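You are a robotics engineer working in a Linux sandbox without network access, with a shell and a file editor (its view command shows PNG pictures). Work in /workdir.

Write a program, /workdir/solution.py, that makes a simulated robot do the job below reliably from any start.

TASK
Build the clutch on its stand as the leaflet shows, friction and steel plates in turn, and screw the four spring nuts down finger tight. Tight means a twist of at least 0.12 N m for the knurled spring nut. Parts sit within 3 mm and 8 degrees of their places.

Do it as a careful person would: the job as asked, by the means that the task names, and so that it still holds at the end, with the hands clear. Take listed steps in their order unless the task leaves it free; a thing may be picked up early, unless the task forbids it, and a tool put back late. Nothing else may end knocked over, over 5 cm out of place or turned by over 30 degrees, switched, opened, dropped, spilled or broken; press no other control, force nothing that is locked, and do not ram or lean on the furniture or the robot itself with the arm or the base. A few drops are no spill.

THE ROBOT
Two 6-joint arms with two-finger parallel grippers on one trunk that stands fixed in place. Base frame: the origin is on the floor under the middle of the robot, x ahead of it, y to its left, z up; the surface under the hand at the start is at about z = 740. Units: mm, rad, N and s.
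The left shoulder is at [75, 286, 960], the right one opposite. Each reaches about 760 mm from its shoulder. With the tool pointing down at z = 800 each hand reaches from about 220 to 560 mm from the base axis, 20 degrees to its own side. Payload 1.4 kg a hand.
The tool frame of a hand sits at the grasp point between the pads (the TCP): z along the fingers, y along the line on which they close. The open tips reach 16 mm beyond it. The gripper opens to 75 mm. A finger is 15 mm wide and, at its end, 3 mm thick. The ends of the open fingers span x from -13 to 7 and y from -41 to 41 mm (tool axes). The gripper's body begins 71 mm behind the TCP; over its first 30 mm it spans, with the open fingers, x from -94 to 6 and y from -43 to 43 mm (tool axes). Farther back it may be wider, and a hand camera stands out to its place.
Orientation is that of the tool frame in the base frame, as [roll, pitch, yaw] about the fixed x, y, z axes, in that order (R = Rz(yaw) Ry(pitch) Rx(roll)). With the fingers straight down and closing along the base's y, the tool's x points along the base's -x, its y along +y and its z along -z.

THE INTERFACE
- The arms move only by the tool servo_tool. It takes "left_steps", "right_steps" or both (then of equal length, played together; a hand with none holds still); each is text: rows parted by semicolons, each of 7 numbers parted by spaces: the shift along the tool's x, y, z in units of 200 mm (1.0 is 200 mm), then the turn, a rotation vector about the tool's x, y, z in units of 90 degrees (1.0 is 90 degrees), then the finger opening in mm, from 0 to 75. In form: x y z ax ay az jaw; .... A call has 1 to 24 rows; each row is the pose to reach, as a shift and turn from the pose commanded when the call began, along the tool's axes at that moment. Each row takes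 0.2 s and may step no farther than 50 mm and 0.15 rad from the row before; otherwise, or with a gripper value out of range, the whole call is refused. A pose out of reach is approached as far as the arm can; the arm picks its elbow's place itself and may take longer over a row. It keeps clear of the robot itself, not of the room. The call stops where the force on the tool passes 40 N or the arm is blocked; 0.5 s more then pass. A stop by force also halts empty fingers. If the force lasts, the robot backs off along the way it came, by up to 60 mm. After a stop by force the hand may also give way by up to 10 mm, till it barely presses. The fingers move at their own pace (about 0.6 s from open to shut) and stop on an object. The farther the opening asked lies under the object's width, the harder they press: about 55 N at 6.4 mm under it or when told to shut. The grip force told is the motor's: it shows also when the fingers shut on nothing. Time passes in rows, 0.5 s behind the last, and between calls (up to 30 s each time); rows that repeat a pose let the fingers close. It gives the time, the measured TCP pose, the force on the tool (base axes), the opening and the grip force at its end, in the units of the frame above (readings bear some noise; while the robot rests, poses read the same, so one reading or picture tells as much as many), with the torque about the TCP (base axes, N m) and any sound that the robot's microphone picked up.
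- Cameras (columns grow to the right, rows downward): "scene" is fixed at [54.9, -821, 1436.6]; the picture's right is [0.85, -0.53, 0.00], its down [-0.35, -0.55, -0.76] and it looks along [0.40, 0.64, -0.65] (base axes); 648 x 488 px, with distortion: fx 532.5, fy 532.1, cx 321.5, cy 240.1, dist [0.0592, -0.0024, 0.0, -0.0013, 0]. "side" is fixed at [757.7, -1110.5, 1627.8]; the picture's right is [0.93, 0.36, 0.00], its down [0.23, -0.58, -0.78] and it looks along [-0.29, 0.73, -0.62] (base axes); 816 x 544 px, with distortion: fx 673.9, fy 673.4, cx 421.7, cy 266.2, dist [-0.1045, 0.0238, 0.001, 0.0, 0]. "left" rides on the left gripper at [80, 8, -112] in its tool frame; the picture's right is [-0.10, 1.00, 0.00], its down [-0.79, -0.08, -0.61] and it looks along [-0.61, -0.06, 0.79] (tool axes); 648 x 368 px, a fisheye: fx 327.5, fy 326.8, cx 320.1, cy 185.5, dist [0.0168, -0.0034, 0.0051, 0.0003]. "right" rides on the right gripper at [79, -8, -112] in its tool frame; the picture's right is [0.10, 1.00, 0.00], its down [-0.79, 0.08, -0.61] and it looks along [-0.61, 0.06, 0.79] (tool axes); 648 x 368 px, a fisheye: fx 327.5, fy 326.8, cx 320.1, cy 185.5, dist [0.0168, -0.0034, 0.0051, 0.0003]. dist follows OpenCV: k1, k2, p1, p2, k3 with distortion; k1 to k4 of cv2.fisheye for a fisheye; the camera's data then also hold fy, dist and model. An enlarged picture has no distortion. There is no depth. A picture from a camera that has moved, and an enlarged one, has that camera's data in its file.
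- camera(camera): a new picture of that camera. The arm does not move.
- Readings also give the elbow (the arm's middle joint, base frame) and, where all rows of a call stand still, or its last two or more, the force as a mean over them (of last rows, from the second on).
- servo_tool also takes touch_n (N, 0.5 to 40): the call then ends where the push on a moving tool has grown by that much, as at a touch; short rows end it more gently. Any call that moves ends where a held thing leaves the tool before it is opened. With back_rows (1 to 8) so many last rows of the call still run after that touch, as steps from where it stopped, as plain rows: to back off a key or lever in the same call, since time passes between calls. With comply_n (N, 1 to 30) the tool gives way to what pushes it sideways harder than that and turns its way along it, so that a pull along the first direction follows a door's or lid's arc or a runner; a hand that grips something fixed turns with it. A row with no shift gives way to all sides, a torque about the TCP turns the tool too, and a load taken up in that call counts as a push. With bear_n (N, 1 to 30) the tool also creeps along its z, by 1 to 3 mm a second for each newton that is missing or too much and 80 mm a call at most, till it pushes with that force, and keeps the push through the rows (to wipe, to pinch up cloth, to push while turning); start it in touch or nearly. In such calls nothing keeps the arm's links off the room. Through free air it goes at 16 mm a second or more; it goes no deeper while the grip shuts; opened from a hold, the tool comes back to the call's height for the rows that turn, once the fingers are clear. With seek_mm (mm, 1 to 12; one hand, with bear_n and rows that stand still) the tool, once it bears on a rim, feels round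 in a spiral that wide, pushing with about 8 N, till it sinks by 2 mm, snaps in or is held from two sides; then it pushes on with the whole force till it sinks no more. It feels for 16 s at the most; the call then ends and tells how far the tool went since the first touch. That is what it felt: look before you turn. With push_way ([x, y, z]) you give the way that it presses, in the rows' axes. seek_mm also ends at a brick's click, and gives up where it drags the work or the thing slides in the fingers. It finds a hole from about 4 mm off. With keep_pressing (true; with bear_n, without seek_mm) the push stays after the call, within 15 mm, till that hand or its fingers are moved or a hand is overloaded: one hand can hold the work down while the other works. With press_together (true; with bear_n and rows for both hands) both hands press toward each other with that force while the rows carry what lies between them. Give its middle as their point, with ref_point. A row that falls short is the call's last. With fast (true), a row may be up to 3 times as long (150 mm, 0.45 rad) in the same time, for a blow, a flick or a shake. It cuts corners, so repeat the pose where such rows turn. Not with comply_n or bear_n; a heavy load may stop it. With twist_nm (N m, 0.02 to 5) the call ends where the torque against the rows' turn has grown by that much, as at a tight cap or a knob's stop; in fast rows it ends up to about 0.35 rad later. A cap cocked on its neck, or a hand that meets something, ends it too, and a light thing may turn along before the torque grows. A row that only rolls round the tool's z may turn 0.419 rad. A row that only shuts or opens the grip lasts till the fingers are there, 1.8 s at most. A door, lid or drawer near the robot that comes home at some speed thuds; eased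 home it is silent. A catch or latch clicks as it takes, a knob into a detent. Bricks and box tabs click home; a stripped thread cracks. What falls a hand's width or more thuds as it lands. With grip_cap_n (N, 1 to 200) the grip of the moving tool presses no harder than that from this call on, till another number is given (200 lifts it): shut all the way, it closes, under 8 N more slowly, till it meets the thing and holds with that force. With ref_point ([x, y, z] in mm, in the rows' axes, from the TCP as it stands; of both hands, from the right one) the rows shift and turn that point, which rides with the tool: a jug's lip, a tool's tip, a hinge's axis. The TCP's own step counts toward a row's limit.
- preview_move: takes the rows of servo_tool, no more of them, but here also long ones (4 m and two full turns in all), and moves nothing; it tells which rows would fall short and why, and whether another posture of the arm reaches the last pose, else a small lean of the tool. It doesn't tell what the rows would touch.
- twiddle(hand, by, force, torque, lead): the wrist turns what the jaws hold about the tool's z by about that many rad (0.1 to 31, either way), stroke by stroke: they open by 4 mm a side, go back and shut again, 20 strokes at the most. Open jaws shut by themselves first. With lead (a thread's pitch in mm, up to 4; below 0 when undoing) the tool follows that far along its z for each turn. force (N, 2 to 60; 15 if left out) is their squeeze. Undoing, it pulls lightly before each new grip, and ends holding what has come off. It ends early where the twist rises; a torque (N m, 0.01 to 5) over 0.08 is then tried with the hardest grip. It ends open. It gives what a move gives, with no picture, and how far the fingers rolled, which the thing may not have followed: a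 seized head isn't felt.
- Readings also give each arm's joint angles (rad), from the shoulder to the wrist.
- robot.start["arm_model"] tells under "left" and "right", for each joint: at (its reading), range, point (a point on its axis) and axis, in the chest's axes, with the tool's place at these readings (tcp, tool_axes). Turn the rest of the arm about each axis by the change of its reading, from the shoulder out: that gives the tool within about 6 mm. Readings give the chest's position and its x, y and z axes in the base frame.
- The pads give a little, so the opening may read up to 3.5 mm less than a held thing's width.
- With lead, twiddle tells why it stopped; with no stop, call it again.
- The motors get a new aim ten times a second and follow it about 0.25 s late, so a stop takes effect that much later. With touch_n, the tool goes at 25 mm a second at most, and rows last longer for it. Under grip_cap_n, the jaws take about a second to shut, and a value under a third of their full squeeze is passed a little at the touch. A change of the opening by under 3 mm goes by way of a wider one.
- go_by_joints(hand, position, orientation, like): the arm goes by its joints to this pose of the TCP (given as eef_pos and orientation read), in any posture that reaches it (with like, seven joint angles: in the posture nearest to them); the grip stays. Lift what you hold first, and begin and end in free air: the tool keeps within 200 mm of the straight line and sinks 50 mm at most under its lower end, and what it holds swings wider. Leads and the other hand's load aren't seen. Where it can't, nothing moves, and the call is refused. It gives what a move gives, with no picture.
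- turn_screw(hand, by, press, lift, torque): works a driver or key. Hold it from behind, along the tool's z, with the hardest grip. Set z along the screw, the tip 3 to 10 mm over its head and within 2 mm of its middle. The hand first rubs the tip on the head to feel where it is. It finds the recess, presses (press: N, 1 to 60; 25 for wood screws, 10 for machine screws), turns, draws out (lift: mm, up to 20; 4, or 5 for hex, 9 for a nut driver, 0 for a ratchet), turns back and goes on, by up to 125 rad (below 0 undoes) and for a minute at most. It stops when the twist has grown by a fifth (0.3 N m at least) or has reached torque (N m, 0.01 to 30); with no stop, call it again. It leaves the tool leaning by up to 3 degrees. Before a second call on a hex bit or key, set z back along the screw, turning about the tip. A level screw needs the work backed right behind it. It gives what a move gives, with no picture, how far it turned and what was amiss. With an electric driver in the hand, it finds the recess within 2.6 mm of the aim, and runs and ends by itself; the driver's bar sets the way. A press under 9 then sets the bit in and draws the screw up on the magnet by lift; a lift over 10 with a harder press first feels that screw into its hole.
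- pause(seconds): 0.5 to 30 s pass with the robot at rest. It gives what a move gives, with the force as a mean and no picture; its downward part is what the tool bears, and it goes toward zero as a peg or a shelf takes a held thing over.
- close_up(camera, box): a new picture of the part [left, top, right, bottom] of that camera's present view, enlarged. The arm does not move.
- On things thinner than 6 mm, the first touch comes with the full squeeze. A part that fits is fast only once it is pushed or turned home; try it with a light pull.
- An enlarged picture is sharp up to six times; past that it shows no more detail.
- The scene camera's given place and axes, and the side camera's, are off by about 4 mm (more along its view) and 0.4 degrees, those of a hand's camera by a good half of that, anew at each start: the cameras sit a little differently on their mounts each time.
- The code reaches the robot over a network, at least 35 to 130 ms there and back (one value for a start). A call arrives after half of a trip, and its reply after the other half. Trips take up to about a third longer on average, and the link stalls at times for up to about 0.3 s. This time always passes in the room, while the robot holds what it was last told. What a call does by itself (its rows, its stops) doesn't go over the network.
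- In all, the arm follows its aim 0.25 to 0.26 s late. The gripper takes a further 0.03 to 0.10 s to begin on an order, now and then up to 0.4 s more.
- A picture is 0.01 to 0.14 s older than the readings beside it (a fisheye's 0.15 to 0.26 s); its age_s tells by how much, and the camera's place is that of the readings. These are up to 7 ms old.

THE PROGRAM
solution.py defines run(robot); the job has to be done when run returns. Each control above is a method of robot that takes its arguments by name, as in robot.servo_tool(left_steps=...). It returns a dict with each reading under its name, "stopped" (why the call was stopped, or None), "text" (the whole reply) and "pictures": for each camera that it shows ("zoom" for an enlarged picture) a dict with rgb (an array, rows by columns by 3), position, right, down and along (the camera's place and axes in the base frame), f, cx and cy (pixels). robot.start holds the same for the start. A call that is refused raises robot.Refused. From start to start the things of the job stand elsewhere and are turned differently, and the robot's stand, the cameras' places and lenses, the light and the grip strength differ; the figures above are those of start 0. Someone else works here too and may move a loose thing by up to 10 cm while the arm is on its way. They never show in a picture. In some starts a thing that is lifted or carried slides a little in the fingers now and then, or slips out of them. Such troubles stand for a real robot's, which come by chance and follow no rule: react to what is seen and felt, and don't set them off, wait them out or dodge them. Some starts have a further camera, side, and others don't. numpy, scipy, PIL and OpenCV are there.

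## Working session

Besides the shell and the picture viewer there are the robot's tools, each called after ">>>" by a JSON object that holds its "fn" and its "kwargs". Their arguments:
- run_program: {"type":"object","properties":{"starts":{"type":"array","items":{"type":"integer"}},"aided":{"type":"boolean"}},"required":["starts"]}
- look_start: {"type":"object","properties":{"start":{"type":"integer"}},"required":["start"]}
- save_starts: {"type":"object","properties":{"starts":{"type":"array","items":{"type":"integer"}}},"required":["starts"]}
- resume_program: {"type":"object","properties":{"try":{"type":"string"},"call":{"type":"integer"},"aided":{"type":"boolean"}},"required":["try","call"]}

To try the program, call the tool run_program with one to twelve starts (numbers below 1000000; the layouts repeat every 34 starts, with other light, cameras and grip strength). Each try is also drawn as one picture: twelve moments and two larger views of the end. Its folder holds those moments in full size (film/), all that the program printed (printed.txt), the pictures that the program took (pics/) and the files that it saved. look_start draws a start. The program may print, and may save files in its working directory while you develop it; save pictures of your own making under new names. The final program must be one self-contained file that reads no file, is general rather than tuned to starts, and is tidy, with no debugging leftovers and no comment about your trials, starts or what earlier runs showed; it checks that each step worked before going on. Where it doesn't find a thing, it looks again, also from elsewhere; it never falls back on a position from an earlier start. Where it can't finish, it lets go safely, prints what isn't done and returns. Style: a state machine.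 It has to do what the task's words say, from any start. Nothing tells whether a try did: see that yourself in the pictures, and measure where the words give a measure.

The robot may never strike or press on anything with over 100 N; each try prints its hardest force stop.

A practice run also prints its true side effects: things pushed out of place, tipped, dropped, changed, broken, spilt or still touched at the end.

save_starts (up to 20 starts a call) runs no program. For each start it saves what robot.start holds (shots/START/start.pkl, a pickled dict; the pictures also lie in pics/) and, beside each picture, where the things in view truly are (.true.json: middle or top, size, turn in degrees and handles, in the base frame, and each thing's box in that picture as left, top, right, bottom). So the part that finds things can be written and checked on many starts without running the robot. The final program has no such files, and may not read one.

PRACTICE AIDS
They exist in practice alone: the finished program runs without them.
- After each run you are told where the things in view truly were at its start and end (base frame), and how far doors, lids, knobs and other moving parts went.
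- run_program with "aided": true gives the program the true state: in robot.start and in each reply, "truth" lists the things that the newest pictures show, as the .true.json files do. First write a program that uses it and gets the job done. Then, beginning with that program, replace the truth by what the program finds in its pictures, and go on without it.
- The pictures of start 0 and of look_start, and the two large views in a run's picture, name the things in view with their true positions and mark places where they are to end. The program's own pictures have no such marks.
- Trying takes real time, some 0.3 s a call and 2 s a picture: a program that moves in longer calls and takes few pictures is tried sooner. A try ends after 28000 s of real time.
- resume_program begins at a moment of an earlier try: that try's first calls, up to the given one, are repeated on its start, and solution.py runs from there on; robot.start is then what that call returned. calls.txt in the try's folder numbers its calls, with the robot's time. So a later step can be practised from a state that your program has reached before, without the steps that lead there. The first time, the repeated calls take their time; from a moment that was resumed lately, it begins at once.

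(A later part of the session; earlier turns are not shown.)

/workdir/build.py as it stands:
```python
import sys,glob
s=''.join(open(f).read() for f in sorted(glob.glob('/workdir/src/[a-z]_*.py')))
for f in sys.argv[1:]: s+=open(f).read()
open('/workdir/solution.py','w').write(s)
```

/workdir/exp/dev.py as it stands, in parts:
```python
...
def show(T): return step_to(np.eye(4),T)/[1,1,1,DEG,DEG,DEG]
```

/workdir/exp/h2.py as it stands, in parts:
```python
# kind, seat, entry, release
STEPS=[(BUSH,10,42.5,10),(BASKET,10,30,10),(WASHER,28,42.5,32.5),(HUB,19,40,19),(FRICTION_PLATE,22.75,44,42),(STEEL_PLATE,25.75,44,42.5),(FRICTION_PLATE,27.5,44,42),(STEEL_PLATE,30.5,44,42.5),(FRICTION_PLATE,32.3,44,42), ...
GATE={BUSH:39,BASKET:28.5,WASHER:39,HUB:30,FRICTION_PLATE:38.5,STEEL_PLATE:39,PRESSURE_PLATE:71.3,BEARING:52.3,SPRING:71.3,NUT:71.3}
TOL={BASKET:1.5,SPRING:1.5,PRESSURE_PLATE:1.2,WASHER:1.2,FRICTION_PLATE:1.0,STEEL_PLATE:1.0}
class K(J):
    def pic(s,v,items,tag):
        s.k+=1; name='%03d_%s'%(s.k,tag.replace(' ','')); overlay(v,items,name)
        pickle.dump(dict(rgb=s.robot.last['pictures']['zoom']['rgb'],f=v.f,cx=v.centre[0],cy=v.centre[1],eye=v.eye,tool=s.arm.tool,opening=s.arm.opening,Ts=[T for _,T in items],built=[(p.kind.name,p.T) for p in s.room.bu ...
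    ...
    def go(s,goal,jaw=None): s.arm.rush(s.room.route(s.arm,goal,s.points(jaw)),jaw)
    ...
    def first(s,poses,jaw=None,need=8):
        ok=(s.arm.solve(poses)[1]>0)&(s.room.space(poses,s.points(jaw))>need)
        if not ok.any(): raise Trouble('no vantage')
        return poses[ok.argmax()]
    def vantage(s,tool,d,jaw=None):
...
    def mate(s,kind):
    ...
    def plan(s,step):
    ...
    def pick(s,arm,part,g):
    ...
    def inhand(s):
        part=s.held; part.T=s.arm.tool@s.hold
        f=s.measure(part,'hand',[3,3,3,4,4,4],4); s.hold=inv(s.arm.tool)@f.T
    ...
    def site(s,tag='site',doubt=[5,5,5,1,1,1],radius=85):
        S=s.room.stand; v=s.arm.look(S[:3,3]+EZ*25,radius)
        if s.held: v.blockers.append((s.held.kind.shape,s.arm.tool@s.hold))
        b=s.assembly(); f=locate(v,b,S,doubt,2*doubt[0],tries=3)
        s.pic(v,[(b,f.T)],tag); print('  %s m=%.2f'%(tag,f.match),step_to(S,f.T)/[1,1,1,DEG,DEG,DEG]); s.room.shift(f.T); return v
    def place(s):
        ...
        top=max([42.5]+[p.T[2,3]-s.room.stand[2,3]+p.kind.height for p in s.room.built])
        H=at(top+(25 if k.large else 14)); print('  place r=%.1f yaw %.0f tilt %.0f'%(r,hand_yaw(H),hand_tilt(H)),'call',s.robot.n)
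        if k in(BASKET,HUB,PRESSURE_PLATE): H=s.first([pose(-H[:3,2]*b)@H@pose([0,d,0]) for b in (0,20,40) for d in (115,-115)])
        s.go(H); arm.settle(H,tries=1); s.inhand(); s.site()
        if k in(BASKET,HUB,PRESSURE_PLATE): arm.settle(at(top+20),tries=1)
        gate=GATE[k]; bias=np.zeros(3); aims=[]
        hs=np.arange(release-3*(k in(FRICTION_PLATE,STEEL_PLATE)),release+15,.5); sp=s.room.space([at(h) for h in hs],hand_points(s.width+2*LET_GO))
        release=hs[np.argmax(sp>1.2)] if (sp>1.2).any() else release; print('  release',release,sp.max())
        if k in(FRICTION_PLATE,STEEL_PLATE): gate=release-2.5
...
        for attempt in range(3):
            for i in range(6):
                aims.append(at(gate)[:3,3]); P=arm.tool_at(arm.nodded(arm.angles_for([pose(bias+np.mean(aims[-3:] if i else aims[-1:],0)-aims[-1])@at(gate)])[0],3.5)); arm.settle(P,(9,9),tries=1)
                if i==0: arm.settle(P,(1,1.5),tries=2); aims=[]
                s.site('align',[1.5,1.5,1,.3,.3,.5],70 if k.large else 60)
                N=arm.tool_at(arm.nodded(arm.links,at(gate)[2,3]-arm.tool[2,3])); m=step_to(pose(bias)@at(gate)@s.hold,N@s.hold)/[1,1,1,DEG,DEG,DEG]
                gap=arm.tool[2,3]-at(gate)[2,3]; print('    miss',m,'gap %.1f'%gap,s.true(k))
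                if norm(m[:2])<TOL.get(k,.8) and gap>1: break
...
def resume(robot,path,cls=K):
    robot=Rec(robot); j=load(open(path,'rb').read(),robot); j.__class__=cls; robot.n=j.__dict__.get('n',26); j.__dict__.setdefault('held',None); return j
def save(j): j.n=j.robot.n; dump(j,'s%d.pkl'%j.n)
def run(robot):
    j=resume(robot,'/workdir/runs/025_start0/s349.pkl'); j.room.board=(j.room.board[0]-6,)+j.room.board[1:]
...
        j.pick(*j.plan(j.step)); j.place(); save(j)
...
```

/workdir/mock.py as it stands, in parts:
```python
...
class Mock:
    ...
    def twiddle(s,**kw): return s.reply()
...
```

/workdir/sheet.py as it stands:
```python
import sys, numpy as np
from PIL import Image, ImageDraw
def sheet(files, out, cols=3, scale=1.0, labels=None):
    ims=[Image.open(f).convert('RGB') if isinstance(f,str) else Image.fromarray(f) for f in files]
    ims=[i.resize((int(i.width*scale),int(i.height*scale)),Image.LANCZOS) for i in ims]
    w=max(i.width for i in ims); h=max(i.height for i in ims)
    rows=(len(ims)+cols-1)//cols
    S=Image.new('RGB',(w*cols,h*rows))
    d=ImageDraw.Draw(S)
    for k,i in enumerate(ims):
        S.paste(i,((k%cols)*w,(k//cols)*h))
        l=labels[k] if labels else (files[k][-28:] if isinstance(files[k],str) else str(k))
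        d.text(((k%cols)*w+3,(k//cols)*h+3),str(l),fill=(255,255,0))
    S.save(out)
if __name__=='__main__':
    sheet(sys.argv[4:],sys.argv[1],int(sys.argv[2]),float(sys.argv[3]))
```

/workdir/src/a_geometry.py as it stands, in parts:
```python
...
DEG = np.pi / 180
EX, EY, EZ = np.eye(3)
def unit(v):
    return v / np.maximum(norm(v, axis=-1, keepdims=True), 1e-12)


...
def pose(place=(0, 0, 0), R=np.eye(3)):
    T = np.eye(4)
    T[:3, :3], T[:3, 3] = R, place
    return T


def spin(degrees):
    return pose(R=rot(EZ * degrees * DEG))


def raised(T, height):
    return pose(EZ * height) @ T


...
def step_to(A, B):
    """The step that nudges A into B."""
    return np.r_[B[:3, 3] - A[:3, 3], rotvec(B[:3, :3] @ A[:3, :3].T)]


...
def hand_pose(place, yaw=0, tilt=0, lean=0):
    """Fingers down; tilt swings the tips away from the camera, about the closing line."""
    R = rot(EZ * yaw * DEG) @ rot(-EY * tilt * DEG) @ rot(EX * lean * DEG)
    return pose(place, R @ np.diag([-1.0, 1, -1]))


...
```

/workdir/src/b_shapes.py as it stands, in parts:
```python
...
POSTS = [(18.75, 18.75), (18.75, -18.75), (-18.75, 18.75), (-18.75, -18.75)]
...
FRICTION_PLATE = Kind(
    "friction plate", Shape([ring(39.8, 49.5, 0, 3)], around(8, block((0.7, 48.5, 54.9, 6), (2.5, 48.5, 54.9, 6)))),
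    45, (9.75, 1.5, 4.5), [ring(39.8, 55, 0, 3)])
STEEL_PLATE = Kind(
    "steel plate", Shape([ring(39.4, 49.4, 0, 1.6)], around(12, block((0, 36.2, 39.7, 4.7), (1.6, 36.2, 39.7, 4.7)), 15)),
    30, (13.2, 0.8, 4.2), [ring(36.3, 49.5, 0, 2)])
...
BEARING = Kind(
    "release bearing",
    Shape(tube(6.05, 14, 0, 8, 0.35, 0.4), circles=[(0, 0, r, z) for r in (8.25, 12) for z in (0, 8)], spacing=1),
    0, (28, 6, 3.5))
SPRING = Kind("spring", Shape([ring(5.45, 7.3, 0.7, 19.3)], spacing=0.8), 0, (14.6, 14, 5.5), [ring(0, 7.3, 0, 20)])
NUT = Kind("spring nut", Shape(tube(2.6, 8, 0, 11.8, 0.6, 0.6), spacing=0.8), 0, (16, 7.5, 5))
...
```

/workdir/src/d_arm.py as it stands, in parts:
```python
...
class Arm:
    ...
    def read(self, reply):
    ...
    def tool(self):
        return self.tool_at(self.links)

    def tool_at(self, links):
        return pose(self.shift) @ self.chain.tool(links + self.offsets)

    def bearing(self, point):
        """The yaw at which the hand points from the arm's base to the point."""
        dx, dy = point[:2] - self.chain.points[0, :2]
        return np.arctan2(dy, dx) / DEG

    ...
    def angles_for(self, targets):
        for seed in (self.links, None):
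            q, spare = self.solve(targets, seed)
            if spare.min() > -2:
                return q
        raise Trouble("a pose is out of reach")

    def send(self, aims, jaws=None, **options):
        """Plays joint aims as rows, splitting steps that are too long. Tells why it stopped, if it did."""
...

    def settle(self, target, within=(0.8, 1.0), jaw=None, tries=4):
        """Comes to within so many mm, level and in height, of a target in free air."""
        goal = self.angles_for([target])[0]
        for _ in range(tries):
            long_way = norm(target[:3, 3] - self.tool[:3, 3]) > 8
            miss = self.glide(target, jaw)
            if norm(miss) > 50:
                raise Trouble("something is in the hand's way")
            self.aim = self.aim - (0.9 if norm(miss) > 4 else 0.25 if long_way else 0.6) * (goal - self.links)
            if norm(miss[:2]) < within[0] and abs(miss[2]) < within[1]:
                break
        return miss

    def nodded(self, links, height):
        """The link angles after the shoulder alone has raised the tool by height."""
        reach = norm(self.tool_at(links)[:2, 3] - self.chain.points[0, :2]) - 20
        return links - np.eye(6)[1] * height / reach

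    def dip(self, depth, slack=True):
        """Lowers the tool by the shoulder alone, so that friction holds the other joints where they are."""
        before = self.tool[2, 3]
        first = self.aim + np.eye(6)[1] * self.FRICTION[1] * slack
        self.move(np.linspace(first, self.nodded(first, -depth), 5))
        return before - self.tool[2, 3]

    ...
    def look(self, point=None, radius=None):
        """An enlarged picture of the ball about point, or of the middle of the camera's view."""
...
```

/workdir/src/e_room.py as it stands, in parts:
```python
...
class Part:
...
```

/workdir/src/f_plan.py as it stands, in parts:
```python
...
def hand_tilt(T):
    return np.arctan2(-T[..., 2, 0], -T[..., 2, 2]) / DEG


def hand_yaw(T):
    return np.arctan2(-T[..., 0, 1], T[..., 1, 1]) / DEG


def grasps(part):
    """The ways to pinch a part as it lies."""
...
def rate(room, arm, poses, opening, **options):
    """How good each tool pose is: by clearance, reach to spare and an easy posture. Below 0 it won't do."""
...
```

>>> {"fn": "resume_program", "kwargs": {"try": "025_start0", "call": 349, "aided": true}}

```text
start 0: the program crashed; ended at 627 s after 47 calls; force stops 0; side effects: none; picture: runs/026_start0/film.png
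truly, at the start (base frame, mm): bronze bush middle [540.0, -20.0, 759.0], turned -179.0 degrees; clutch basket middle [357.0, 105.0, 764.0], turned -90.0 degrees; thrust washer middle [313.0, 2.0, 758.0], turned -90.0 degrees; clutch hub middle [295.0, -331.0, 776.0], turned 158.0 degrees; friction plate middle [513.0, 105.0, 758.0], turned -90.0 degrees; steel plate middle [513.0, -470.0, 758.0], turned -90.0 degrees; friction plate middle [513.0, 250.0, 758.0], turned -90.0 degrees; steel plate middle [357.0, -470.0, 758.0], turned -90.0 degrees; friction plate middle [357.0, 250.0, 758.0], turned -90.0 degrees; pressure plate middle [542.0, -334.0, 759.0], turned 31.0 degrees; release bearing middle [247.0, -58.0, 744.0], turned 67.0 degrees; clutch spring middle [240.0, 56.0, 750.0], turned -15.0 degrees; clutch spring middle [434.0, -346.0, 760.0], turned -107.0 degrees; clutch spring middle [416.0, -311.0, 760.0], turned -122.0 degrees; clutch spring middle [437.0, -245.0, 760.0], turned 157.0 degrees; lifter pin middle [418.0, -388.0, 760.0], turned 16.0 degrees
truly, at the end (base frame, mm): clutch basket middle [496.0, -110.0, 790.0], turned -121.0 degrees; clutch hub middle [496.0, -111.0, 812.0], turned 91.0 degrees; friction plate middle [496.0, -111.0, 790.0], turned -165.0 degrees; steel plate middle [496.0, -111.0, 797.0], turned -29.0 degrees; friction plate middle [496.0, -110.0, 799.0], turned -166.0 degrees; steel plate middle [496.0, -112.0, 792.0], turned -29.0 degrees; friction plate middle [496.0, -111.0, 795.0], turned -165.0 degrees; pressure plate middle [496.0, -111.0, 809.0], turned 0.0 degrees; release bearing middle [496.0, -112.0, 817.0], turned -131.0 degrees; clutch spring middle [240.0, 56.0, 750.0], turned -15.0 degrees; clutch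 spring middle [432.0, -347.0, 760.0], turned -106.0 degrees; clutch spring middle [414.0, -313.0, 760.0], turned -121.0 degrees; clutch spring middle [434.0, -246.0, 760.0], turned 158.0 degrees; lifter pin middle [417.0, -390.0, 760.0], turned 17.0 degrees; knurled spring nut middle [256.0, -242.0, 745.0], turned -11.0 degrees; knurled spring nut middle [381.0, -24.0, 755.0], turned 35.0 degrees
  hand m=0.50 [-0.6 -0.7  0.1  0.1  0.4 -0.1]
  place r=-1.2 yaw -58 tilt 44 call 362
  hand m=0.57 [ 0.2 -0.3 -0.2 -0.   0.   0. ]
  site m=0.33 [-0.9 -1.8 -0.7 -0.2 -0.4 -0.5]
  release 52.5 3.4739253542724047
  align m=0.26 [-1.1 -0.3 -0.  -0.   0.1 -0.1]
    miss [ 1.3 -0.6  0.1  0.   0.1  0.1] gap 4.6 [([498.0, -110.0, 826.0], -130.0, 1)]
  align m=0.25 [-0.2  0.8 -0.5 -0.2  0.1 -0.6]
    miss [ 0.7  0.3  0.1  0.2 -0.3  0.6] gap 4.6 [([497.0, -109.0, 826.0], -130.0, 1)]
    dip 5.0 gap 4.6 [-0.3  0.9  2.4]
  dipped m=0.27 [ 0.2 -0.5 -0.3 -0.   0.  -0.4]
    h 52.2 [([496.0, -111.0, 822.0], -130.0, 1)]
  align m=0.26 [ 0.4 -0.4  0.9  0.   0.  -0.1]
    miss [ 0.6  1.1  0.   0.1 -0.1  0.1] gap 1.2 [([497.0, -110.0, 823.0], -131.0, 0)]
  align m=0.27 [-0.5  0.7  0.1  0.  -0.   0.1]
    miss [-0.4 -0.3  0.1  0.1  0.1 -0.1] gap 3.5 [([497.0, -111.0, 825.0], -131.0, 0)]
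    dip 4.5 gap 3.5 [-2.7 -1.8  2. ]
  dipped m=0.27 [-0.3 -0.5 -0.9 -0.1  0.1  0.1]
    h 52.2 [([496.0, -112.0, 822.0], -131.0, 0)]
  align m=0.26 [ 0.9 -0.3  1.1  0.1 -0.  -0.2]
    miss [ 1.4  0.7  0.   0.2 -0.4  0.2] gap 1.0 [([497.0, -108.0, 823.0], -131.0, 0)]
  align m=0.27 [ 0.2 -0.3 -0.4 -0.  -0.1 -0. ]
    miss [ 1.   0.9  0.1  0.1 -0.2 -0.1] gap 4.6 [([497.0, -108.0, 827.0], -131.0, 1)]
  align m=0.27 [-0.7  0.8 -0.2 -0.   0.   0.2]
    miss [ 0.  -0.4  0.   0.  -0.  -0. ] gap 2.6 [([496.0, -109.0, 825.0], -131.0, 0)]
    dip 3.1 gap 2.6 [-1.8 -2.1  1.4]
  dipped m=0.25 [-0.2  0.1 -0.1  0.   0.   0.1]
    h 52.0 [([495.0, -110.0, 822.0], -131.0, 1)]
  down h 51.978646758452896 [-1.2  0.1 -1. ]
Traceback (most recent call last):
  File "solution.py", line 1108, in run
    j.pick(*j.plan(j.step)); j.place(); save(j)
                             ~~~~~~~^^
  File "solution.py", line 1094, in place
    V=s.vantage(raised(tool,10),70); s.go(V)
  File "solution.py", line 994, in vantage
    return s.first([pose(unit(EZ*(1-k)-tool[:3,2]*k)*d*m)@tool for m in (1,1.3,1.6) for k in (.6,.9,.3,0)],jaw)
           ~~~~~~~^^^^^^^^^^^^^^^^^^^^^^^^^^^^^^^^^^^^^^^^^^^^^^^^^^^^^^^^^^^^^^^^^^^^^^^^^^^^^^^^^^^^^^^^^^^^^
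  File "solution.py", line 991, in first
    if not ok.any(): raise Trouble('no vantage')
                     ^^^^^^^^^^^^^^^^^^^^^^^^^^^
<run_path>.Trouble: no vantage
```

```bash
cd /workdir; grep -v "align m\|site m" runs/026_start0/printed.txt | cut -c1-150 | head -70
```

```text
10 release bearing right yaw 143 tilt 45 call 349
  rush [ 1.2 -1.7  0.7] settle [ 1.4 -0.1 -0.3]
  see m=0.44 [-4.7  0.2 -2.   0.1  0.3 -5. ]
  hover m=0.39 [-1.   1.1 -0.2  0.1  0.2 -0. ]
  hover m=0.39 [ 0.2 -0.3 -0.1  0.1  0.3  0. ]
  down [-0.1  0.2  0.5] [1.4] shut [-0.8 -0.2 -1.3] 26.4 46.0
  lift [ 0.1 -0.4 -0.5] [0.7 0.4 0.7]
  hand m=0.50 [-0.6 -0.7  0.1  0.1  0.4 -0.1]
  place r=-1.2 yaw -58 tilt 44 call 362
  hand m=0.57 [ 0.2 -0.3 -0.2 -0.   0.   0. ]
  release 52.5 3.4739253542724047
    miss [ 1.3 -0.6  0.1  0.   0.1  0.1] gap 4.6 [([498.0, -110.0, 826.0], -130.0, 1)]
    miss [ 0.7  0.3  0.1  0.2 -0.3  0.6] gap 4.6 [([497.0, -109.0, 826.0], -130.0, 1)]
    dip 5.0 gap 4.6 [-0.3  0.9  2.4]
  dipped m=0.27 [ 0.2 -0.5 -0.3 -0.   0.  -0.4]
    h 52.2 [([496.0, -111.0, 822.0], -130.0, 1)]
    miss [ 0.6  1.1  0.   0.1 -0.1  0.1] gap 1.2 [([497.0, -110.0, 823.0], -131.0, 0)]
    miss [-0.4 -0.3  0.1  0.1  0.1 -0.1] gap 3.5 [([497.0, -111.0, 825.0], -131.0, 0)]
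    dip 4.5 gap 3.5 [-2.7 -1.8  2. ]
  dipped m=0.27 [-0.3 -0.5 -0.9 -0.1  0.1  0.1]
    h 52.2 [([496.0, -112.0, 822.0], -131.0, 0)]
    miss [ 1.4  0.7  0.   0.2 -0.4  0.2] gap 1.0 [([497.0, -108.0, 823.0], -131.0, 0)]
    miss [ 1.   0.9  0.1  0.1 -0.2 -0.1] gap 4.6 [([497.0, -108.0, 827.0], -131.0, 1)]
    miss [ 0.  -0.4  0.   0.  -0.  -0. ] gap 2.6 [([496.0, -109.0, 825.0], -131.0, 0)]
    dip 3.1 gap 2.6 [-1.8 -2.1  1.4]
  dipped m=0.25 [-0.2  0.1 -0.1  0.   0.   0.1]
    h 52.0 [([495.0, -110.0, 822.0], -131.0, 1)]
  down h 51.978646758452896 [-1.2  0.1 -1. ]
Traceback (most recent call last):
  File "solution.py", line 1108, in run
    j.pick(*j.plan(j.step)); j.place(); save(j)
                             ~~~~~~~^^
  File "solution.py", line 1094, in place
    V=s.vantage(raised(tool,10),70); s.go(V)
  File "solution.py", line 994, in vantage
    return s.first([pose(unit(EZ*(1-k)-tool[:3,2]*k)*d*m)@tool for m in (1,1.3,1.6) for k in (.6,.9,.3,0)],jaw)
           ~~~~~~~^^^^^^^^^^^^^^^^^^^^^^^^^^^^^^^^^^^^^^^^^^^^^^^^^^^^^^^^^^^^^^^^^^^^^^^^^^^^^^^^^^^^^^^^^^^^^
  File "solution.py", line 991, in first
    if not ok.any(): raise Trouble('no vantage')
                     ^^^^^^^^^^^^^^^^^^^^^^^^^^^
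<run_path>.Trouble: no vantage
```

```bash
cd /workdir; python3 - <<'E'
p='exp/h2.py'; s=open(p).read()
s=s.replace("        return s.first([pose(unit(EZ*(1-k)-tool[:3,2]*k)*d*m)@tool for m in (1,1.3,1.6) for k in (.6,.9,.3,0)],jaw)",
"        return s.first([pose(unit(EZ*(1-k)-tool[:3,2]*k)*d*m)@tool for m in (1,1.3,1.6) for k in (.6,.9,.3,0)]+[hand_pose(tool[:3,3],s.arm.bearing(tool[:3,3]),t)@pose([0,0,-d]) for t in (15,30,45)],jaw)")
s=s.replace("        if k in(FRICTION_PLATE,STEEL_PLATE): gate=release-2.5","        if k in(FRICTION_PLATE,STEEL_PLATE): gate=release-2.5\n        if k is BEARING: gate=release-1.5")
s=s.replace("(SPRING,42.3,71.3,44)]*4","(SPRING,42.3,71.3,44)]*4+[(NUT,59.75,71.3,71)]*4")
s=s.replace("SPRING:71.3}","SPRING:71.3,NUT:71.3}")
s=s.replace("    while j.step<15:\n        j.pick(*j.plan(j.step)); j.place(); save(j)","    while j.step<15:\n        j.pick(*j.plan(j.step)); j.place(); save(j)\n    j.room.loose+=[Part(NUT,pose([380,-20,751.]))]; j.pick(*j.plan(j.step)); save(j)")
open(p,'w').write(s)
E
python3 build.py exp/dev.py exp/h1.py exp/h2.py
```

```text
(no output)
```

>>> {"fn": "resume_program", "kwargs": {"try": "025_start0", "call": 349, "aided": true}}

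```text
start 0: the program crashed; ended at 716 s after 105 calls; force stops 0; side effects: none; picture: runs/027_start0/film.png
truly, at the start (base frame, mm): bronze bush middle [540.0, -20.0, 759.0], turned -179.0 degrees; clutch basket middle [357.0, 105.0, 764.0], turned -90.0 degrees; thrust washer middle [313.0, 2.0, 758.0], turned -90.0 degrees; clutch hub middle [295.0, -331.0, 776.0], turned 158.0 degrees; friction plate middle [513.0, 105.0, 758.0], turned -90.0 degrees; steel plate middle [513.0, -470.0, 758.0], turned -90.0 degrees; friction plate middle [513.0, 250.0, 758.0], turned -90.0 degrees; steel plate middle [357.0, -470.0, 758.0], turned -90.0 degrees; friction plate middle [357.0, 250.0, 758.0], turned -90.0 degrees; pressure plate middle [542.0, -334.0, 759.0], turned 31.0 degrees; release bearing middle [247.0, -58.0, 744.0], turned 67.0 degrees; clutch spring middle [240.0, 56.0, 750.0], turned -15.0 degrees; clutch spring middle [434.0, -346.0, 760.0], turned -107.0 degrees; clutch spring middle [416.0, -311.0, 760.0], turned -122.0 degrees; clutch spring middle [437.0, -245.0, 760.0], turned 157.0 degrees; lifter pin middle [418.0, -388.0, 760.0], turned 16.0 degrees
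truly, at the end (base frame, mm): clutch basket middle [496.0, -110.0, 790.0], turned -121.0 degrees; clutch hub middle [496.0, -111.0, 812.0], turned 90.0 degrees; friction plate middle [496.0, -110.0, 790.0], turned -166.0 degrees; friction plate middle [496.0, -110.0, 799.0], turned -166.0 degrees; friction plate middle [496.0, -111.0, 795.0], turned -166.0 degrees; pressure plate middle [496.0, -111.0, 809.0], turned 0.0 degrees; release bearing middle [496.0, -112.0, 817.0], turned -130.0 degrees; clutch spring middle [240.0, 56.0, 750.0], turned -15.0 degrees; clutch spring middle [432.0, -347.0, 760.0], turned -106.0 degrees; clutch spring middle [477.0, -92.0, 818.0], turned -127.0 degrees; clutch spring middle [515.0, -92.0, 818.0], turned -163.0 degrees; lifter pin middle [417.0, -390.0, 760.0], turned 17.0 degrees; knurled spring nut middle [256.0, -242.0, 745.0], turned -11.0 degrees; knurled spring nut middle [381.0, -24.0, 755.0], turned 35.0 degrees; knurled spring nut middle [261.0, 91.0, 748.0], turned 88.0 degrees; knurled spring nut middle [262.0, -480.0, 748.0], turned -91.0 degrees
0 [-0.1 -1.5  2.9]
  dipped m=0.27 [ 0.1  0.  -0.1 -0.  -0.1 -0.2]
    h 70.8 [([472.0, -92.0, 848.0], -125.0, 2)]
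  align m=0.26 [-0.1  1.1  0.4  0.  -0.1 -0.1]
    miss [ 0.3 -1.   0.  -0.   0.   0.2] gap 3.8 [([476.0, -93.0, 853.0], -126.0, 2)]
    dip 8.3 gap 3.8 [ 0.2 -0.3  0.9]
  dipped m=0.27 [-0.7  0.7 -0.4  0.1 -0.  -0. ]
    h 67.2 [([475.0, -93.0, 845.0], -126.0, 2)]
  down [ 3.1 -0.2  0.9] h 43.89051186778943 [ 1.4  0.4 -0.4]
  after m=0.30 [ 1.  -0.6  0.7  0.2  0.2  0. ]
  built m=0.49 n=132 [ -17.5   18.3   40.     0.9   -2.9 -135.3] [([477.0, -92.0, 818.0], -126.0, 0)]
12 spring right yaw 8 tilt 15 call 422
  rush [ 2.   1.1 -0.4] settle [1.  0.9 0.3]
  see m=0.32 [-5.2 -3.2 -2.5 -0.1 -0.4 -1.5]
  hover m=0.32 [ 1.1 -0.4 -1.7 -0.1 -0.2  0. ]
  hover m=0.35 [ 2.   0.7 -1.1 -0.3 -1.5  0. ]
  down [-1.4 -0.7  0.2] [1.8] shut [-2.5 -0.8 -1.7] 13.3 48.3
  lift [-0.8 -0.6  0.2] [ 0.1  0.  -0.3]
  hand m=0.33 [ 0.5 -0.1 -0.5  0.1 -1.3 -0. ]
  place r=12.1 yaw 45 tilt 15 call 435
  hand m=0.33 [-0.2 -0.3  0.4  0.1 -0.3 -0. ]
  site m=0.33 [ 0.2 -0.3 -1.1 -0.6  0.1  0.6]
  release 44.0 6.323224177600649
  align m=0.31 [ 0.2 -1.2 -0.2 -0.2  0.1  0.2]
    miss [-1.6  0.2  0.   0.1 -0.  -0.1] gap 2.2 [([512.0, -93.0, 851.0], -163.0, 1)]
  align m=0.32 [-0.2  1.1 -0.1 -0.1 -0.   0.1]
    miss [ 1.  -1.3  0.   0.2  0.1  0.1] gap 3.9 [([516.0, -95.0, 852.0], -163.0, 1)]
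  align m=0.32 [ 0.1 -0.5  0.2 -0.   0.   0. ]
    miss [-0.6  0.5  0.   0.  -0.2 -0.2] gap 2.0 [([514.0, -93.0, 850.0], -164.0, 1)]
    dip 9.4 gap 2.0 [-4.9 -2.  -0.3]
  dipped m=0.33 [-0.5 -0.5 -1.2 -0.1  0.   0. ]
    h 65.2 [([513.0, -93.0, 842.0], -164.0, 2)]
  down [1.6 1.3 2.4] h 45.36295974778352 [1.8 1.2 0.2]
  after m=0.35 [ 0.8  0.1  1.7  0.1 -0.3  0.4]
  built m=0.47 n=108 [  20.1   20.2   37.9   -3.5   -3.7 -165.2] [([477.0, -92.0, 818.0], -127.0, 0), ([515.0, -92.0, 818.0], -163.0, 0)]
Traceback (most recent call last):
  File "solution.py", line 1109, in run
    j.pick(*j.plan(j.step)); j.place(); save(j)
                             ~~~~~~~^^
  File "solution.py", line 1100, in place
    if abs((inv(s.room.stand)@f.T)[2,3]-z)>2.5: raise Trouble('not built')
                                                ^^^^^^^^^^^^^^^^^^^^^^^^^^
<run_path>.Trouble: not built
```

```bash
cd /workdir; grep -v "align m\|site m\|hand m\|rush\|hover" runs/027_start0/printed.txt | cut -c1-130 | head -90
```

```text
10 release bearing right yaw 143 tilt 45 call 349
  see m=0.44 [-4.8  0.  -2.3  0.1  0.3 -7.2]
  down [-0.1  0.7  0.5] [0.5] shut [-0.6  0.6 -1.5] 26.3 45.6
  lift [0.3 0.2 0.1] [ 0.2  0.4 -0.7]
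  place r=-1.2 yaw -58 tilt 44 call 362
  release 52.5 3.3535460188095065
    miss [ 2.1  0.2  0.1  0.3 -0.4  0. ] gap 4.4 [([498.0, -110.0, 825.0], -128.0, 1)]
    miss [-0.9 -0.9  0.  -0.1  0.1  0.1] gap 1.9 [([495.0, -111.0, 823.0], -128.0, 0)]
    miss [-2.5 -0.8  0.1  0.1  0.1 -0.1] gap 3.3 [([494.0, -111.0, 824.0], -128.0, 0)]
    miss [ 1.8 -0.7  0.1 -0.3 -0.2  0.5] gap 4.0 [([498.0, -110.0, 825.0], -128.0, 1)]
    miss [-1.   0.7  0.   0.1  0.3  0.3] gap 3.8 [([496.0, -109.0, 824.0], -128.0, 0)]
    miss [ 0.3  0.2  0.1  0.2 -0.1  0.1] gap 3.5 [([497.0, -109.0, 824.0], -129.0, 1)]
  down h 52.5 [ 1.2  1.5 -0.5]
  after m=0.38 [-0.3 -1.6 -0.1  0.3  0.2  0.9]
  built m=0.56 n=342 [   0.2   -0.3   47.2   -0.1    0.4 -134.3] [([496.0, -112.0, 817.0], -130.0, 0)]
11 spring right yaw -1 tilt 15 call 385
  see m=0.32 [-3.  -4.6 -4.6 -0.4  0.2 -9.1]
  down [-1.6 -0.1  0.2] [1.7] shut [-3.1 -0.2 -2.2] 13.5 53.1
  lift [-0.1  0.2 -0.5] [-0.6  0.8  0.7]
  place r=13.0 yaw -14 tilt 15 call 396
  release 44.0 5.275678637097743
    miss [1.8 0.8 0.  0.1 0.1 0.3] gap 4.1 [([476.0, -90.0, 853.0], -125.0, 2)]
    miss [-1.2  1.6 -0.  -0.2  0.2 -0.1] gap 4.0 [([473.0, -90.0, 853.0], -126.0, 2)]
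    miss [-1.4 -0.1 -0.  -0.2  0.1  0.3] gap 4.0 [([473.0, -91.0, 853.0], -125.0, 2)]
    dip 4.7 gap 4.0 [-0.1 -1.5  2.9]
  dipped m=0.27 [ 0.1  0.  -0.1 -0.  -0.1 -0.2]
    h 70.8 [([472.0, -92.0, 848.0], -125.0, 2)]
    miss [ 0.3 -1.   0.  -0.   0.   0.2] gap 3.8 [([476.0, -93.0, 853.0], -126.0, 2)]
    dip 8.3 gap 3.8 [ 0.2 -0.3  0.9]
  dipped m=0.27 [-0.7  0.7 -0.4  0.1 -0.  -0. ]
    h 67.2 [([475.0, -93.0, 845.0], -126.0, 2)]
  down [ 3.1 -0.2  0.9] h 43.89051186778943 [ 1.4  0.4 -0.4]
  after m=0.30 [ 1.  -0.6  0.7  0.2  0.2  0. ]
  built m=0.49 n=132 [ -17.5   18.3   40.     0.9   -2.9 -135.3] [([477.0, -92.0, 818.0], -126.0, 0)]
12 spring right yaw 8 tilt 15 call 422
  see m=0.32 [-5.2 -3.2 -2.5 -0.1 -0.4 -1.5]
  down [-1.4 -0.7  0.2] [1.8] shut [-2.5 -0.8 -1.7] 13.3 48.3
  lift [-0.8 -0.6  0.2] [ 0.1  0.  -0.3]
  place r=12.1 yaw 45 tilt 15 call 435
  release 44.0 6.323224177600649
    miss [-1.6  0.2  0.   0.1 -0.  -0.1] gap 2.2 [([512.0, -93.0, 851.0], -163.0, 1)]
    miss [ 1.  -1.3  0.   0.2  0.1  0.1] gap 3.9 [([516.0, -95.0, 852.0], -163.0, 1)]
    miss [-0.6  0.5  0.   0.  -0.2 -0.2] gap 2.0 [([514.0, -93.0, 850.0], -164.0, 1)]
    dip 9.4 gap 2.0 [-4.9 -2.  -0.3]
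  dipped m=0.33 [-0.5 -0.5 -1.2 -0.1  0.   0. ]
    h 65.2 [([513.0, -93.0, 842.0], -164.0, 2)]
  down [1.6 1.3 2.4] h 45.36295974778352 [1.8 1.2 0.2]
  after m=0.35 [ 0.8  0.1  1.7  0.1 -0.3  0.4]
  built m=0.47 n=108 [  20.1   20.2   37.9   -3.5   -3.7 -165.2] [([477.0, -92.0, 818.0], -127.0, 0), ([515.0, -92.0, 818.0], -163
Traceback (most recent call last):
  File "solution.py", line 1109, in run
    j.pick(*j.plan(j.step)); j.place(); save(j)
                             ~~~~~~~^^
  File "solution.py", line 1100, in place
    if abs((inv(s.room.stand)@f.T)[2,3]-z)>2.5: raise Trouble('not built')
                                                ^^^^^^^^^^^^^^^^^^^^^^^^^^
<run_path>.Trouble: not built
```

```bash
cd /workdir; R=runs/027_start0; ls $R | grep "jpg\|pkl" | tr '\n' ' '; python3 sheet.py v/a.png 3 0.75 $(ls $R/*seespring.jpg | tail -1) $(ls $R/*hoverspring.jpg | tail -1) $(ls $R/*handspring.jpg | tail -1) $(ls $R/*align.jpg | tail -1) $(ls $R/*builtspring.jpg | tail -1)  $(ls $R/*builtrel*.jpg | tail -1)
```

```text
117_seereleasebearing.jpg 118_hoverreleasebearing.jpg 119_hoverreleasebearing.jpg 120_handreleasebearing.jpg 121_handreleasebearing.jpg 122_site.jpg 123_align.jpg 124_align.jpg 125_align.jpg 126_align.jpg 127_align.jpg 128_align.jpg 129_after.jpg 130_builtreleasebearing.jpg 131_seespring.jpg 132_hoverspring.jpg 133_handspring.jpg 134_handspring.jpg 135_site.jpg 136_align.jpg 137_align.jpg 138_align.jpg 139_dipped.jpg 140_align.jpg 141_dipped.jpg 142_after.jpg 143_builtspring.jpg 144_seespring.jpg 145_hoverspring.jpg 146_hoverspring.jpg 147_handspring.jpg 148_handspring.jpg 149_site.jpg 150_align.jpg 151_align.jpg 152_align.jpg 153_dipped.jpg 154_after.jpg 155_builtspring.jpg s385.pkl s422.pkl 
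```

View /workdir/v/a.png

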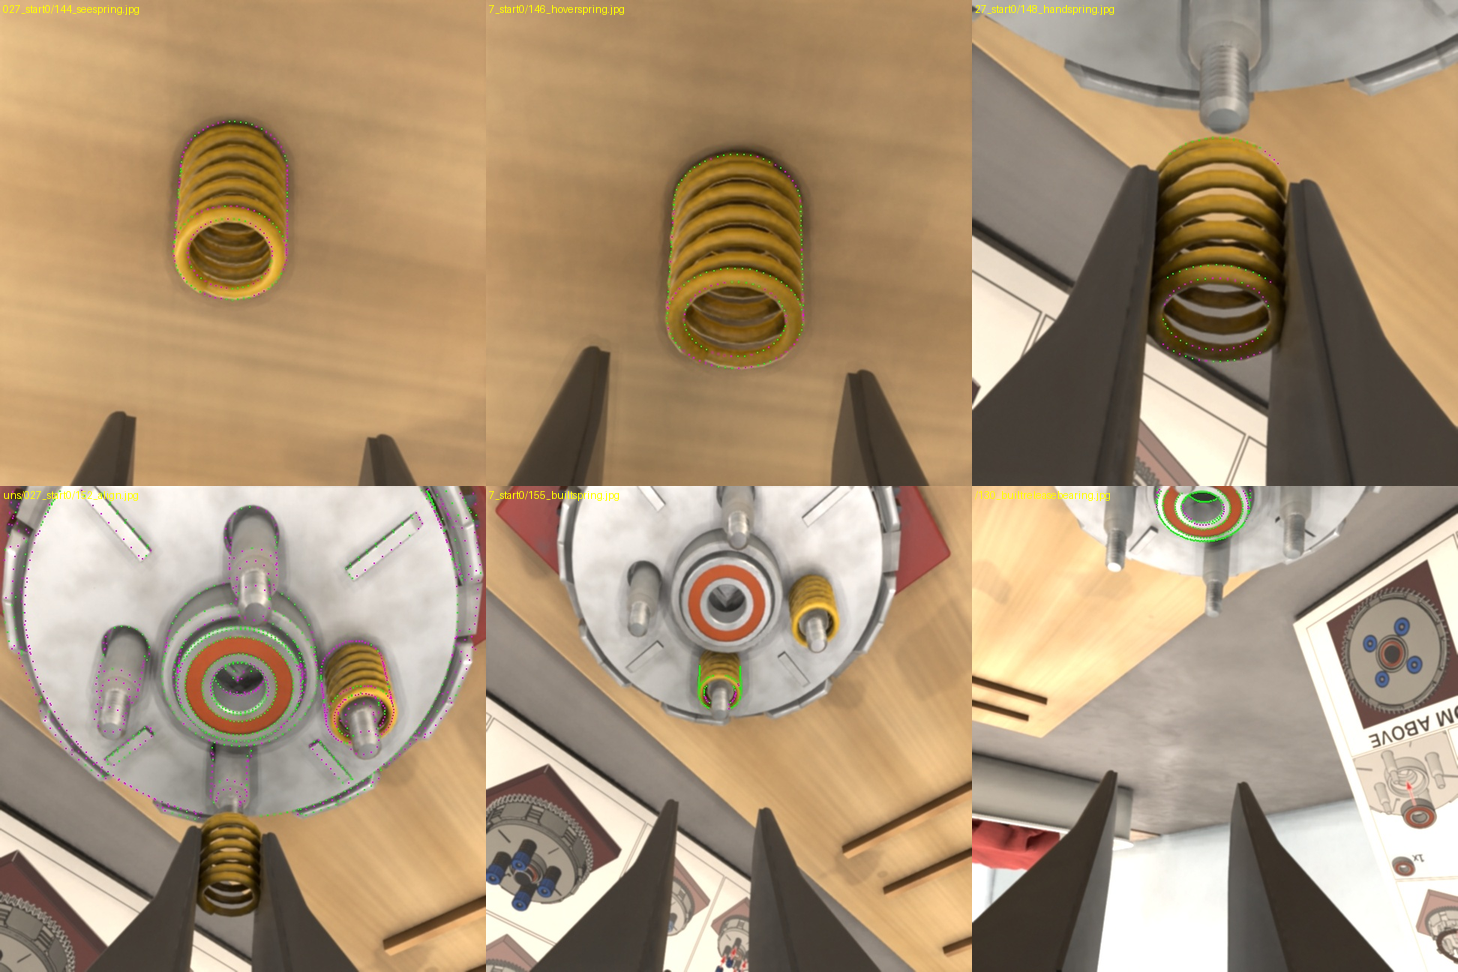

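```bash
cd /workdir; cat > exp/h4.py <<'E'


def nuts(j): return [(t['centre'],t['yaw'],t['tilt']) for t in j.robot.truth if 'nut' in t['name'] and t['centre'][2]>800]
def over_stud(j,tol=.7):
    s=j; arm=j.arm; k=NUT; s.step=15; z=59.75; gate=71.9
    seat=lambda: s.seat(15)@pose([-POSTS[0][0],-POSTS[0][1],0])@pose([*POSTS[0],0])
    yaw0=arm.bearing(seat()[:3,3])+s.start_yaw
    turn=yaw0-hand_yaw(seat()@inv(s.hold))
    at=lambda h: raised(seat(),h-z)@spin(turn)@inv(s.hold)
    H=at(86); s.go(H); arm.settle(H,tries=1); s.inhand(); s.site(); aims=[]
    for i in range(7):
        aims.append(at(gate)[:3,3]); P=arm.tool_at(arm.nodded(arm.angles_for([pose(np.mean(aims[-3:],0)-aims[-1])@at(gate)])[0],3.5)); arm.settle(P,(9,9),tries=1)
        if i==0: arm.settle(P,(1,1.5),tries=2); aims=[]
        s.site('align',[1.5,1.5,1,.3,.3,.5],60)
        N=arm.tool_at(arm.nodded(arm.links,at(gate)[2,3]-arm.tool[2,3])); m=step_to(at(gate)@s.hold,N@s.hold)/[1,1,1,DEG,DEG,DEG]
        gap=arm.tool[2,3]-at(gate)[2,3]; print('    miss',m,'gap %.1f'%gap,nuts(j))
        if norm(m[:2])<tol and gap>1: break
    d=arm.dip(gap+6); print('    dip %.1f gap %.1f'%(d,gap),arm.force); s.site('dipped',[1.5,1.5,1,.3,.3,.5],60); print('    h %.1f'%(gate+arm.tool[2,3]-at(gate)[2,3]),nuts(j))
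    return at
def take_nut(j,tilt):
    part=Part(NUT,pose([378,-20,751.])); j.room.loose.append(part)
    G=[g for g in grasps(part) if abs(hand_tilt(part.T@g.local)-tilt)<1]
    r=rate(j.room,j.R,[part.T@g.local for g in G],G[0].opening); j.step=15
    j.pick(j.R,part,G[r.argmax()])
def run(robot):
    j=resume(robot,'/workdir/runs/027_start0/s422.pkl'); arm=j.arm; j.start_yaw=0
    take_nut(j,0); at=over_stud(j); save(j); j.held=None
    for by in (3.1,6.3,12.6,19,19,19,19):
        r=j.robot.twiddle(hand='right',by=by,force=15,lead=1.0,torque=0.2); arm.read(r); arm.aim=arm.q.copy(); arm.jaw=arm.opening
        print(r['text'].split('\n')[0][:400], [l for l in r['text'].split('\n') if 'roll' in l or 'sound' in l])
        j.site('tw',[3,3,3,.5,.5,1],60); print('   t %.0f'%r['t'],show(inv(j.room.stand)@arm.tool@j.hold),arm.opening,nuts(j))
        if not nuts(j) or r['stopped']: break
E
python3 build.py exp/dev.py exp/h1.py exp/h2.py exp/h4.py
```

```text
(no output)
```

>>> {"fn": "resume_program", "kwargs": {"try": "027_start0", "call": 422, "aided": true}}

```text
start 0: the program ran to its end; ended at 869 s after 38 calls; force stops 0; side effects: cl nut is still touched; cl spring is still touched; picture: runs/028_start0/film.png
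truly, at the start (base frame, mm): bronze bush middle [540.0, -20.0, 759.0], turned -179.0 degrees; clutch basket middle [357.0, 105.0, 764.0], turned -90.0 degrees; thrust washer middle [313.0, 2.0, 758.0], turned -90.0 degrees; clutch hub middle [295.0, -331.0, 776.0], turned 158.0 degrees; friction plate middle [513.0, 105.0, 758.0], turned -90.0 degrees; steel plate middle [513.0, -470.0, 758.0], turned -90.0 degrees; friction plate middle [513.0, 250.0, 758.0], turned -90.0 degrees; steel plate middle [357.0, -470.0, 758.0], turned -90.0 degrees; friction plate middle [357.0, 250.0, 758.0], turned -90.0 degrees; pressure plate middle [542.0, -334.0, 759.0], turned 31.0 degrees; release bearing middle [247.0, -58.0, 744.0], turned 67.0 degrees; clutch spring middle [240.0, 56.0, 750.0], turned -15.0 degrees; clutch spring middle [434.0, -346.0, 760.0], turned -107.0 degrees; clutch spring middle [416.0, -311.0, 760.0], turned -122.0 degrees; clutch spring middle [437.0, -245.0, 760.0], turned 157.0 degrees; lifter pin middle [418.0, -388.0, 760.0], turned 16.0 degrees
truly, at the end (base frame, mm): clutch basket middle [496.0, -110.0, 790.0], turned -120.0 degrees; clutch hub middle [495.0, -111.0, 812.0], turned 90.0 degrees; friction plate middle [496.0, -110.0, 790.0], turned -166.0 degrees; steel plate middle [496.0, -110.0, 797.0], turned -30.0 degrees; friction plate middle [496.0, -110.0, 799.0], turned -166.0 degrees; friction plate middle [496.0, -110.0, 795.0], turned -166.0 degrees; pressure plate middle [496.0, -112.0, 809.0], turned 0.0 degrees; release bearing middle [496.0, -112.0, 817.0], turned -130.0 degrees; clutch spring middle [240.0, 56.0, 750.0], turned -15.0 degrees; clutch spring middle [432.0, -347.0, 760.0], turned -106.0 degrees; clutch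 spring middle [476.0, -93.0, 818.0], turned 176.0 degrees; clutch spring middle [434.0, -246.0, 760.0], turned 158.0 degrees; lifter pin middle [417.0, -390.0, 760.0], turned 17.0 degrees; knurled spring nut middle [256.0, -242.0, 745.0], turned -11.0 degrees; knurled spring nut middle [477.0, -92.0, 838.0], turned -35.0 degrees; knurled spring nut middle [261.0, 91.0, 748.0], turned 88.0 degrees
15 spring nut right yaw 45 tilt -0 call 422
  rush [ 1.8 -1.   1.8] settle [2.7 0.2 0.8]
  see m=0.32 [-2.6  0.3 -2.7  0.1  0.3 -0.1]
  hover m=0.34 [ 0.4  0.7 -0.2 -0.   0.1  0. ]
  down [-1.3 -0.9  0.1] [-0.5] shut [-1.2 -0.4  0.5] 14.6 44.1
  lift [-1.3 -1.4  0.4] [-0.2 -0.9  0. ]
  hand m=0.36 [-0.9  0.4  0.2  0.1  0.7 -0. ]
  hand m=0.35 [-0.1 -0.1  0.1 -0.1  0.   0. ]
  site m=0.34 [-0.3 -0.6 -1.1 -0.9  0.2  0.4]
  align m=0.29 [-0.5 -1.  -0.  -0.1  0.   0. ]
    miss [ 0.   1.2 -0.   0.   0.1 -0.2] gap 3.2 [([477.0, -91.0, 849.0], 18.0, 1)]
  align m=0.30 [ 0.1  0.5 -0.4 -0.1 -0.   0.2]
    miss [ 1.2 -0.3  0.   0.2  0.1 -0.2] gap 7.5 [([479.0, -92.0, 852.0], 18.0, 2)]
  align m=0.31 [ 0.9 -0.4  0.1 -0.1  0.1  0.1]
    miss [-1.5  0.1  0.   0.1 -0.3 -0.2] gap -0.7 [([475.0, -92.0, 844.0], 18.0, 1)]
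  align m=0.31 [-1.   0.8  0.2 -0.  -0.   0.2]
    miss [-0.4 -2.2 -0.  -0.3  0.4  0.1] gap 5.6 [([478.0, -94.0, 850.0], 18.0, 1)]
  align m=0.31 [ 0.4 -0.5 -0.1 -0.  -0.1  0. ]
    miss [ 0.   0.7  0.   0.1 -0.2  0.1] gap 0.3 [([477.0, -92.0, 845.0], 18.0, 1)]
  align m=0.31 [ 0.5  1.2 -0.   0.   0.1  0.1]
    miss [ 0.6 -0.9  0.   0.  -0.  -0.1] gap 5.2 [([479.0, -92.0, 850.0], 18.0, 1)]
  align m=0.31 [-0.3 -0.5 -0.   0.   0.1 -0. ]
    miss [-0.1  0.   0.   0.  -0.1  0.1] gap 3.2 [([477.0, -92.0, 848.0], 18.0, 1)]
    dip 6.9 gap 3.2 [0.5 0.4 0.3]
  dipped m=0.32 [-0.3 -0.3 -0.4  0.   0.1  0.1]
    h 68.6 [([477.0, -92.0, 841.0], 18.0, 0)]
t: 765.3 ['fingers rolled: 3.107']
  tw m=0.23 [-1.1  3.5  2.9 -0.2 -0.2  0. ]
   t 765 [-23.2   9.3  54.8  -3.2   0.7 -99.4] 67.7 [([478.0, -90.0, 839.0], -156.0, 3)]
t: 839.1 ['fingers rolled: 3.526']
  tw m=0.25 [ 0.  -1.7 -1.2  0.4 -0.1 -0.4]
   t 839 [ -18.8   11.3   54.2   -2.1   -1.1 -124. ] 45.4 [([477.0, -92.0, 838.0], 14.0, 0)]
  [459] stopped: the arm has no room for the strokes
t: 869.3 ['fingers rolled: 0.925']
  tw m=0.24 [ 1.1 -2.   0.8  0.1 -0.2 -0. ]
   t 869 [ -19.1   15.3   47.5   -2.    -0.6 -121.4] 14.5 [([477.0, -92.0, 838.0], -35.0, 0)]
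```

```bash
cd /workdir; grep -v "align m\|site m\|rush" runs/028_start0/printed.txt | cut -c1-500 | head -22
```

```text
15 spring nut right yaw 45 tilt -0 call 422
  see m=0.32 [-2.6  0.3 -2.7  0.1  0.3 -0.1]
  hover m=0.34 [ 0.4  0.7 -0.2 -0.   0.1  0. ]
  down [-1.3 -0.9  0.1] [-0.5] shut [-1.2 -0.4  0.5] 14.6 44.1
  lift [-1.3 -1.4  0.4] [-0.2 -0.9  0. ]
  hand m=0.36 [-0.9  0.4  0.2  0.1  0.7 -0. ]
  hand m=0.35 [-0.1 -0.1  0.1 -0.1  0.   0. ]
    miss [ 0.   1.2 -0.   0.   0.1 -0.2] gap 3.2 [([477.0, -91.0, 849.0], 18.0, 1)]
    miss [ 1.2 -0.3  0.   0.2  0.1 -0.2] gap 7.5 [([479.0, -92.0, 852.0], 18.0, 2)]
    miss [-1.5  0.1  0.   0.1 -0.3 -0.2] gap -0.7 [([475.0, -92.0, 844.0], 18.0, 1)]
    miss [-0.4 -2.2 -0.  -0.3  0.4  0.1] gap 5.6 [([478.0, -94.0, 850.0], 18.0, 1)]
    miss [ 0.   0.7  0.   0.1 -0.2  0.1] gap 0.3 [([477.0, -92.0, 845.0], 18.0, 1)]
    miss [ 0.6 -0.9  0.   0.  -0.  -0.1] gap 5.2 [([479.0, -92.0, 850.0], 18.0, 1)]
    miss [-0.1  0.   0.   0.  -0.1  0.1] gap 3.2 [([477.0, -92.0, 848.0], 18.0, 1)]
    dip 6.9 gap 3.2 [0.5 0.4 0.3]
  dipped m=0.32 [-0.3 -0.3 -0.4  0.   0.1  0.1]
    h 68.6 [([477.0, -92.0, 841.0], 18.0, 0)]
t: 765.3 ['fingers rolled: 3.107']
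  tw m=0.23 [-1.1  3.5  2.9 -0.2 -0.2  0. ]
   t 765 [-23.2   9.3  54.8  -3.2   0.7 -99.4] 67.7 [([478.0, -90.0, 839.0], -156.0, 3)]
t: 839.1 ['fingers rolled: 3.526']
  tw m=0.25 [ 0.  -1.7 -1.2  0.4 -0.1 -0.4]
```

```bash
cd /workdir; python3 - <<'E'
p='src/d_arm.py'; s=open(p).read()
s=s.replace("def settle(self, target, within=(0.8, 1.0), jaw=None, tries=4):","def settle(self, target, within=(0.8, 1.0), jaw=None, tries=4, gain=0.6):")
s=s.replace("(0.9 if norm(miss) > 4 else 0.25 if long_way else 0.6)","(0.9 if norm(miss) > 5 else 0.25 if long_way else gain)")
open(p,'w').write(s)
p='exp/h4.py'; s=open(p).read()
s=s.replace("arm.settle(P,(9,9),tries=1)","arm.settle(P,(9,9),tries=1,gain=.3)")
a=s.index('def run(robot)')
s=s[:a]+'''def swing(arm,base,centre,a,b,pace=17):
    angles=np.linspace(a,b,int(np.ceil(abs(b-a)/pace))+1)
    path=arm.angles_for([pose(centre)@spin(t)@pose(-centre)@base for t in angles])
    ways=np.clip(np.gradient(path,axis=0)/(0.4*DEG),-1,1)
    return list(path+ways*arm.FRICTION)
def run(robot):
    j=resume(robot,'/workdir/runs/027_start0/s422.pkl'); arm=j.arm; j.start_yaw=60
    np.set_printoptions(precision=2)
    take_nut(j,0); at=over_stud(j,.9); save(j); j.held=None
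    h=68; A=140; centre=(at(h)@j.hold)[:3,3]
    def report(tag):
        T=arm.tool; print(tag,'t %.0f'%j.robot.t,'pos',(T@j.hold)[:3,3]-centre,'yaw %.0f'%hand_yaw(T),'open %.1f sq %.0f'%(arm.opening,arm.squeeze),'F',arm.force,'tz %.2f'%arm.torque[2],'lag %.2f'%((arm.aim-arm.q)[5]/DEG),[l for l in j.robot.last['text'].split('\\n') if 'sound' in l])
    f=swing(arm,at(h-1),centre,0,-A); print(arm.send(f[1:]+f[-1:],13.5,fast=True)); report('first')
    for k in range(30):
        if k%2==0:
            v=arm.look(centre,40); z=nuts(j); print('    ',z); j.pic(v,[],'nut')
            if z: h=z[0][0][2]-5.9-766.3
        b=swing(arm,at(h),centre,-A,0); f=swing(arm,at(h),centre,0,-A)
        mid=(b[-1]+f[0])/2
        rows=[arm.aim]+b[1:]+[mid,mid]+f[1:]+f[-1:]; jaws=[25]*(len(b)+1)+[13.5]*(len(f)+1)
        st=arm.send(rows,jaws,fast=True); report('s%d %s'%(k,st))
        if st: break
        if abs(arm.torque[2])>.3 and h<62: k+=100; n=getattr(j,'tight',0); j.tight=n+1
        if getattr(j,'tight',0)>2: break
    v=arm.look(centre,40); print('    ',nuts(j)); j.pic(v,[],'nut')
'''
open(p,'w').write(s)
E
python3 build.py exp/dev.py exp/h1.py exp/h2.py exp/h4.py
```

```text
(no output)
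```

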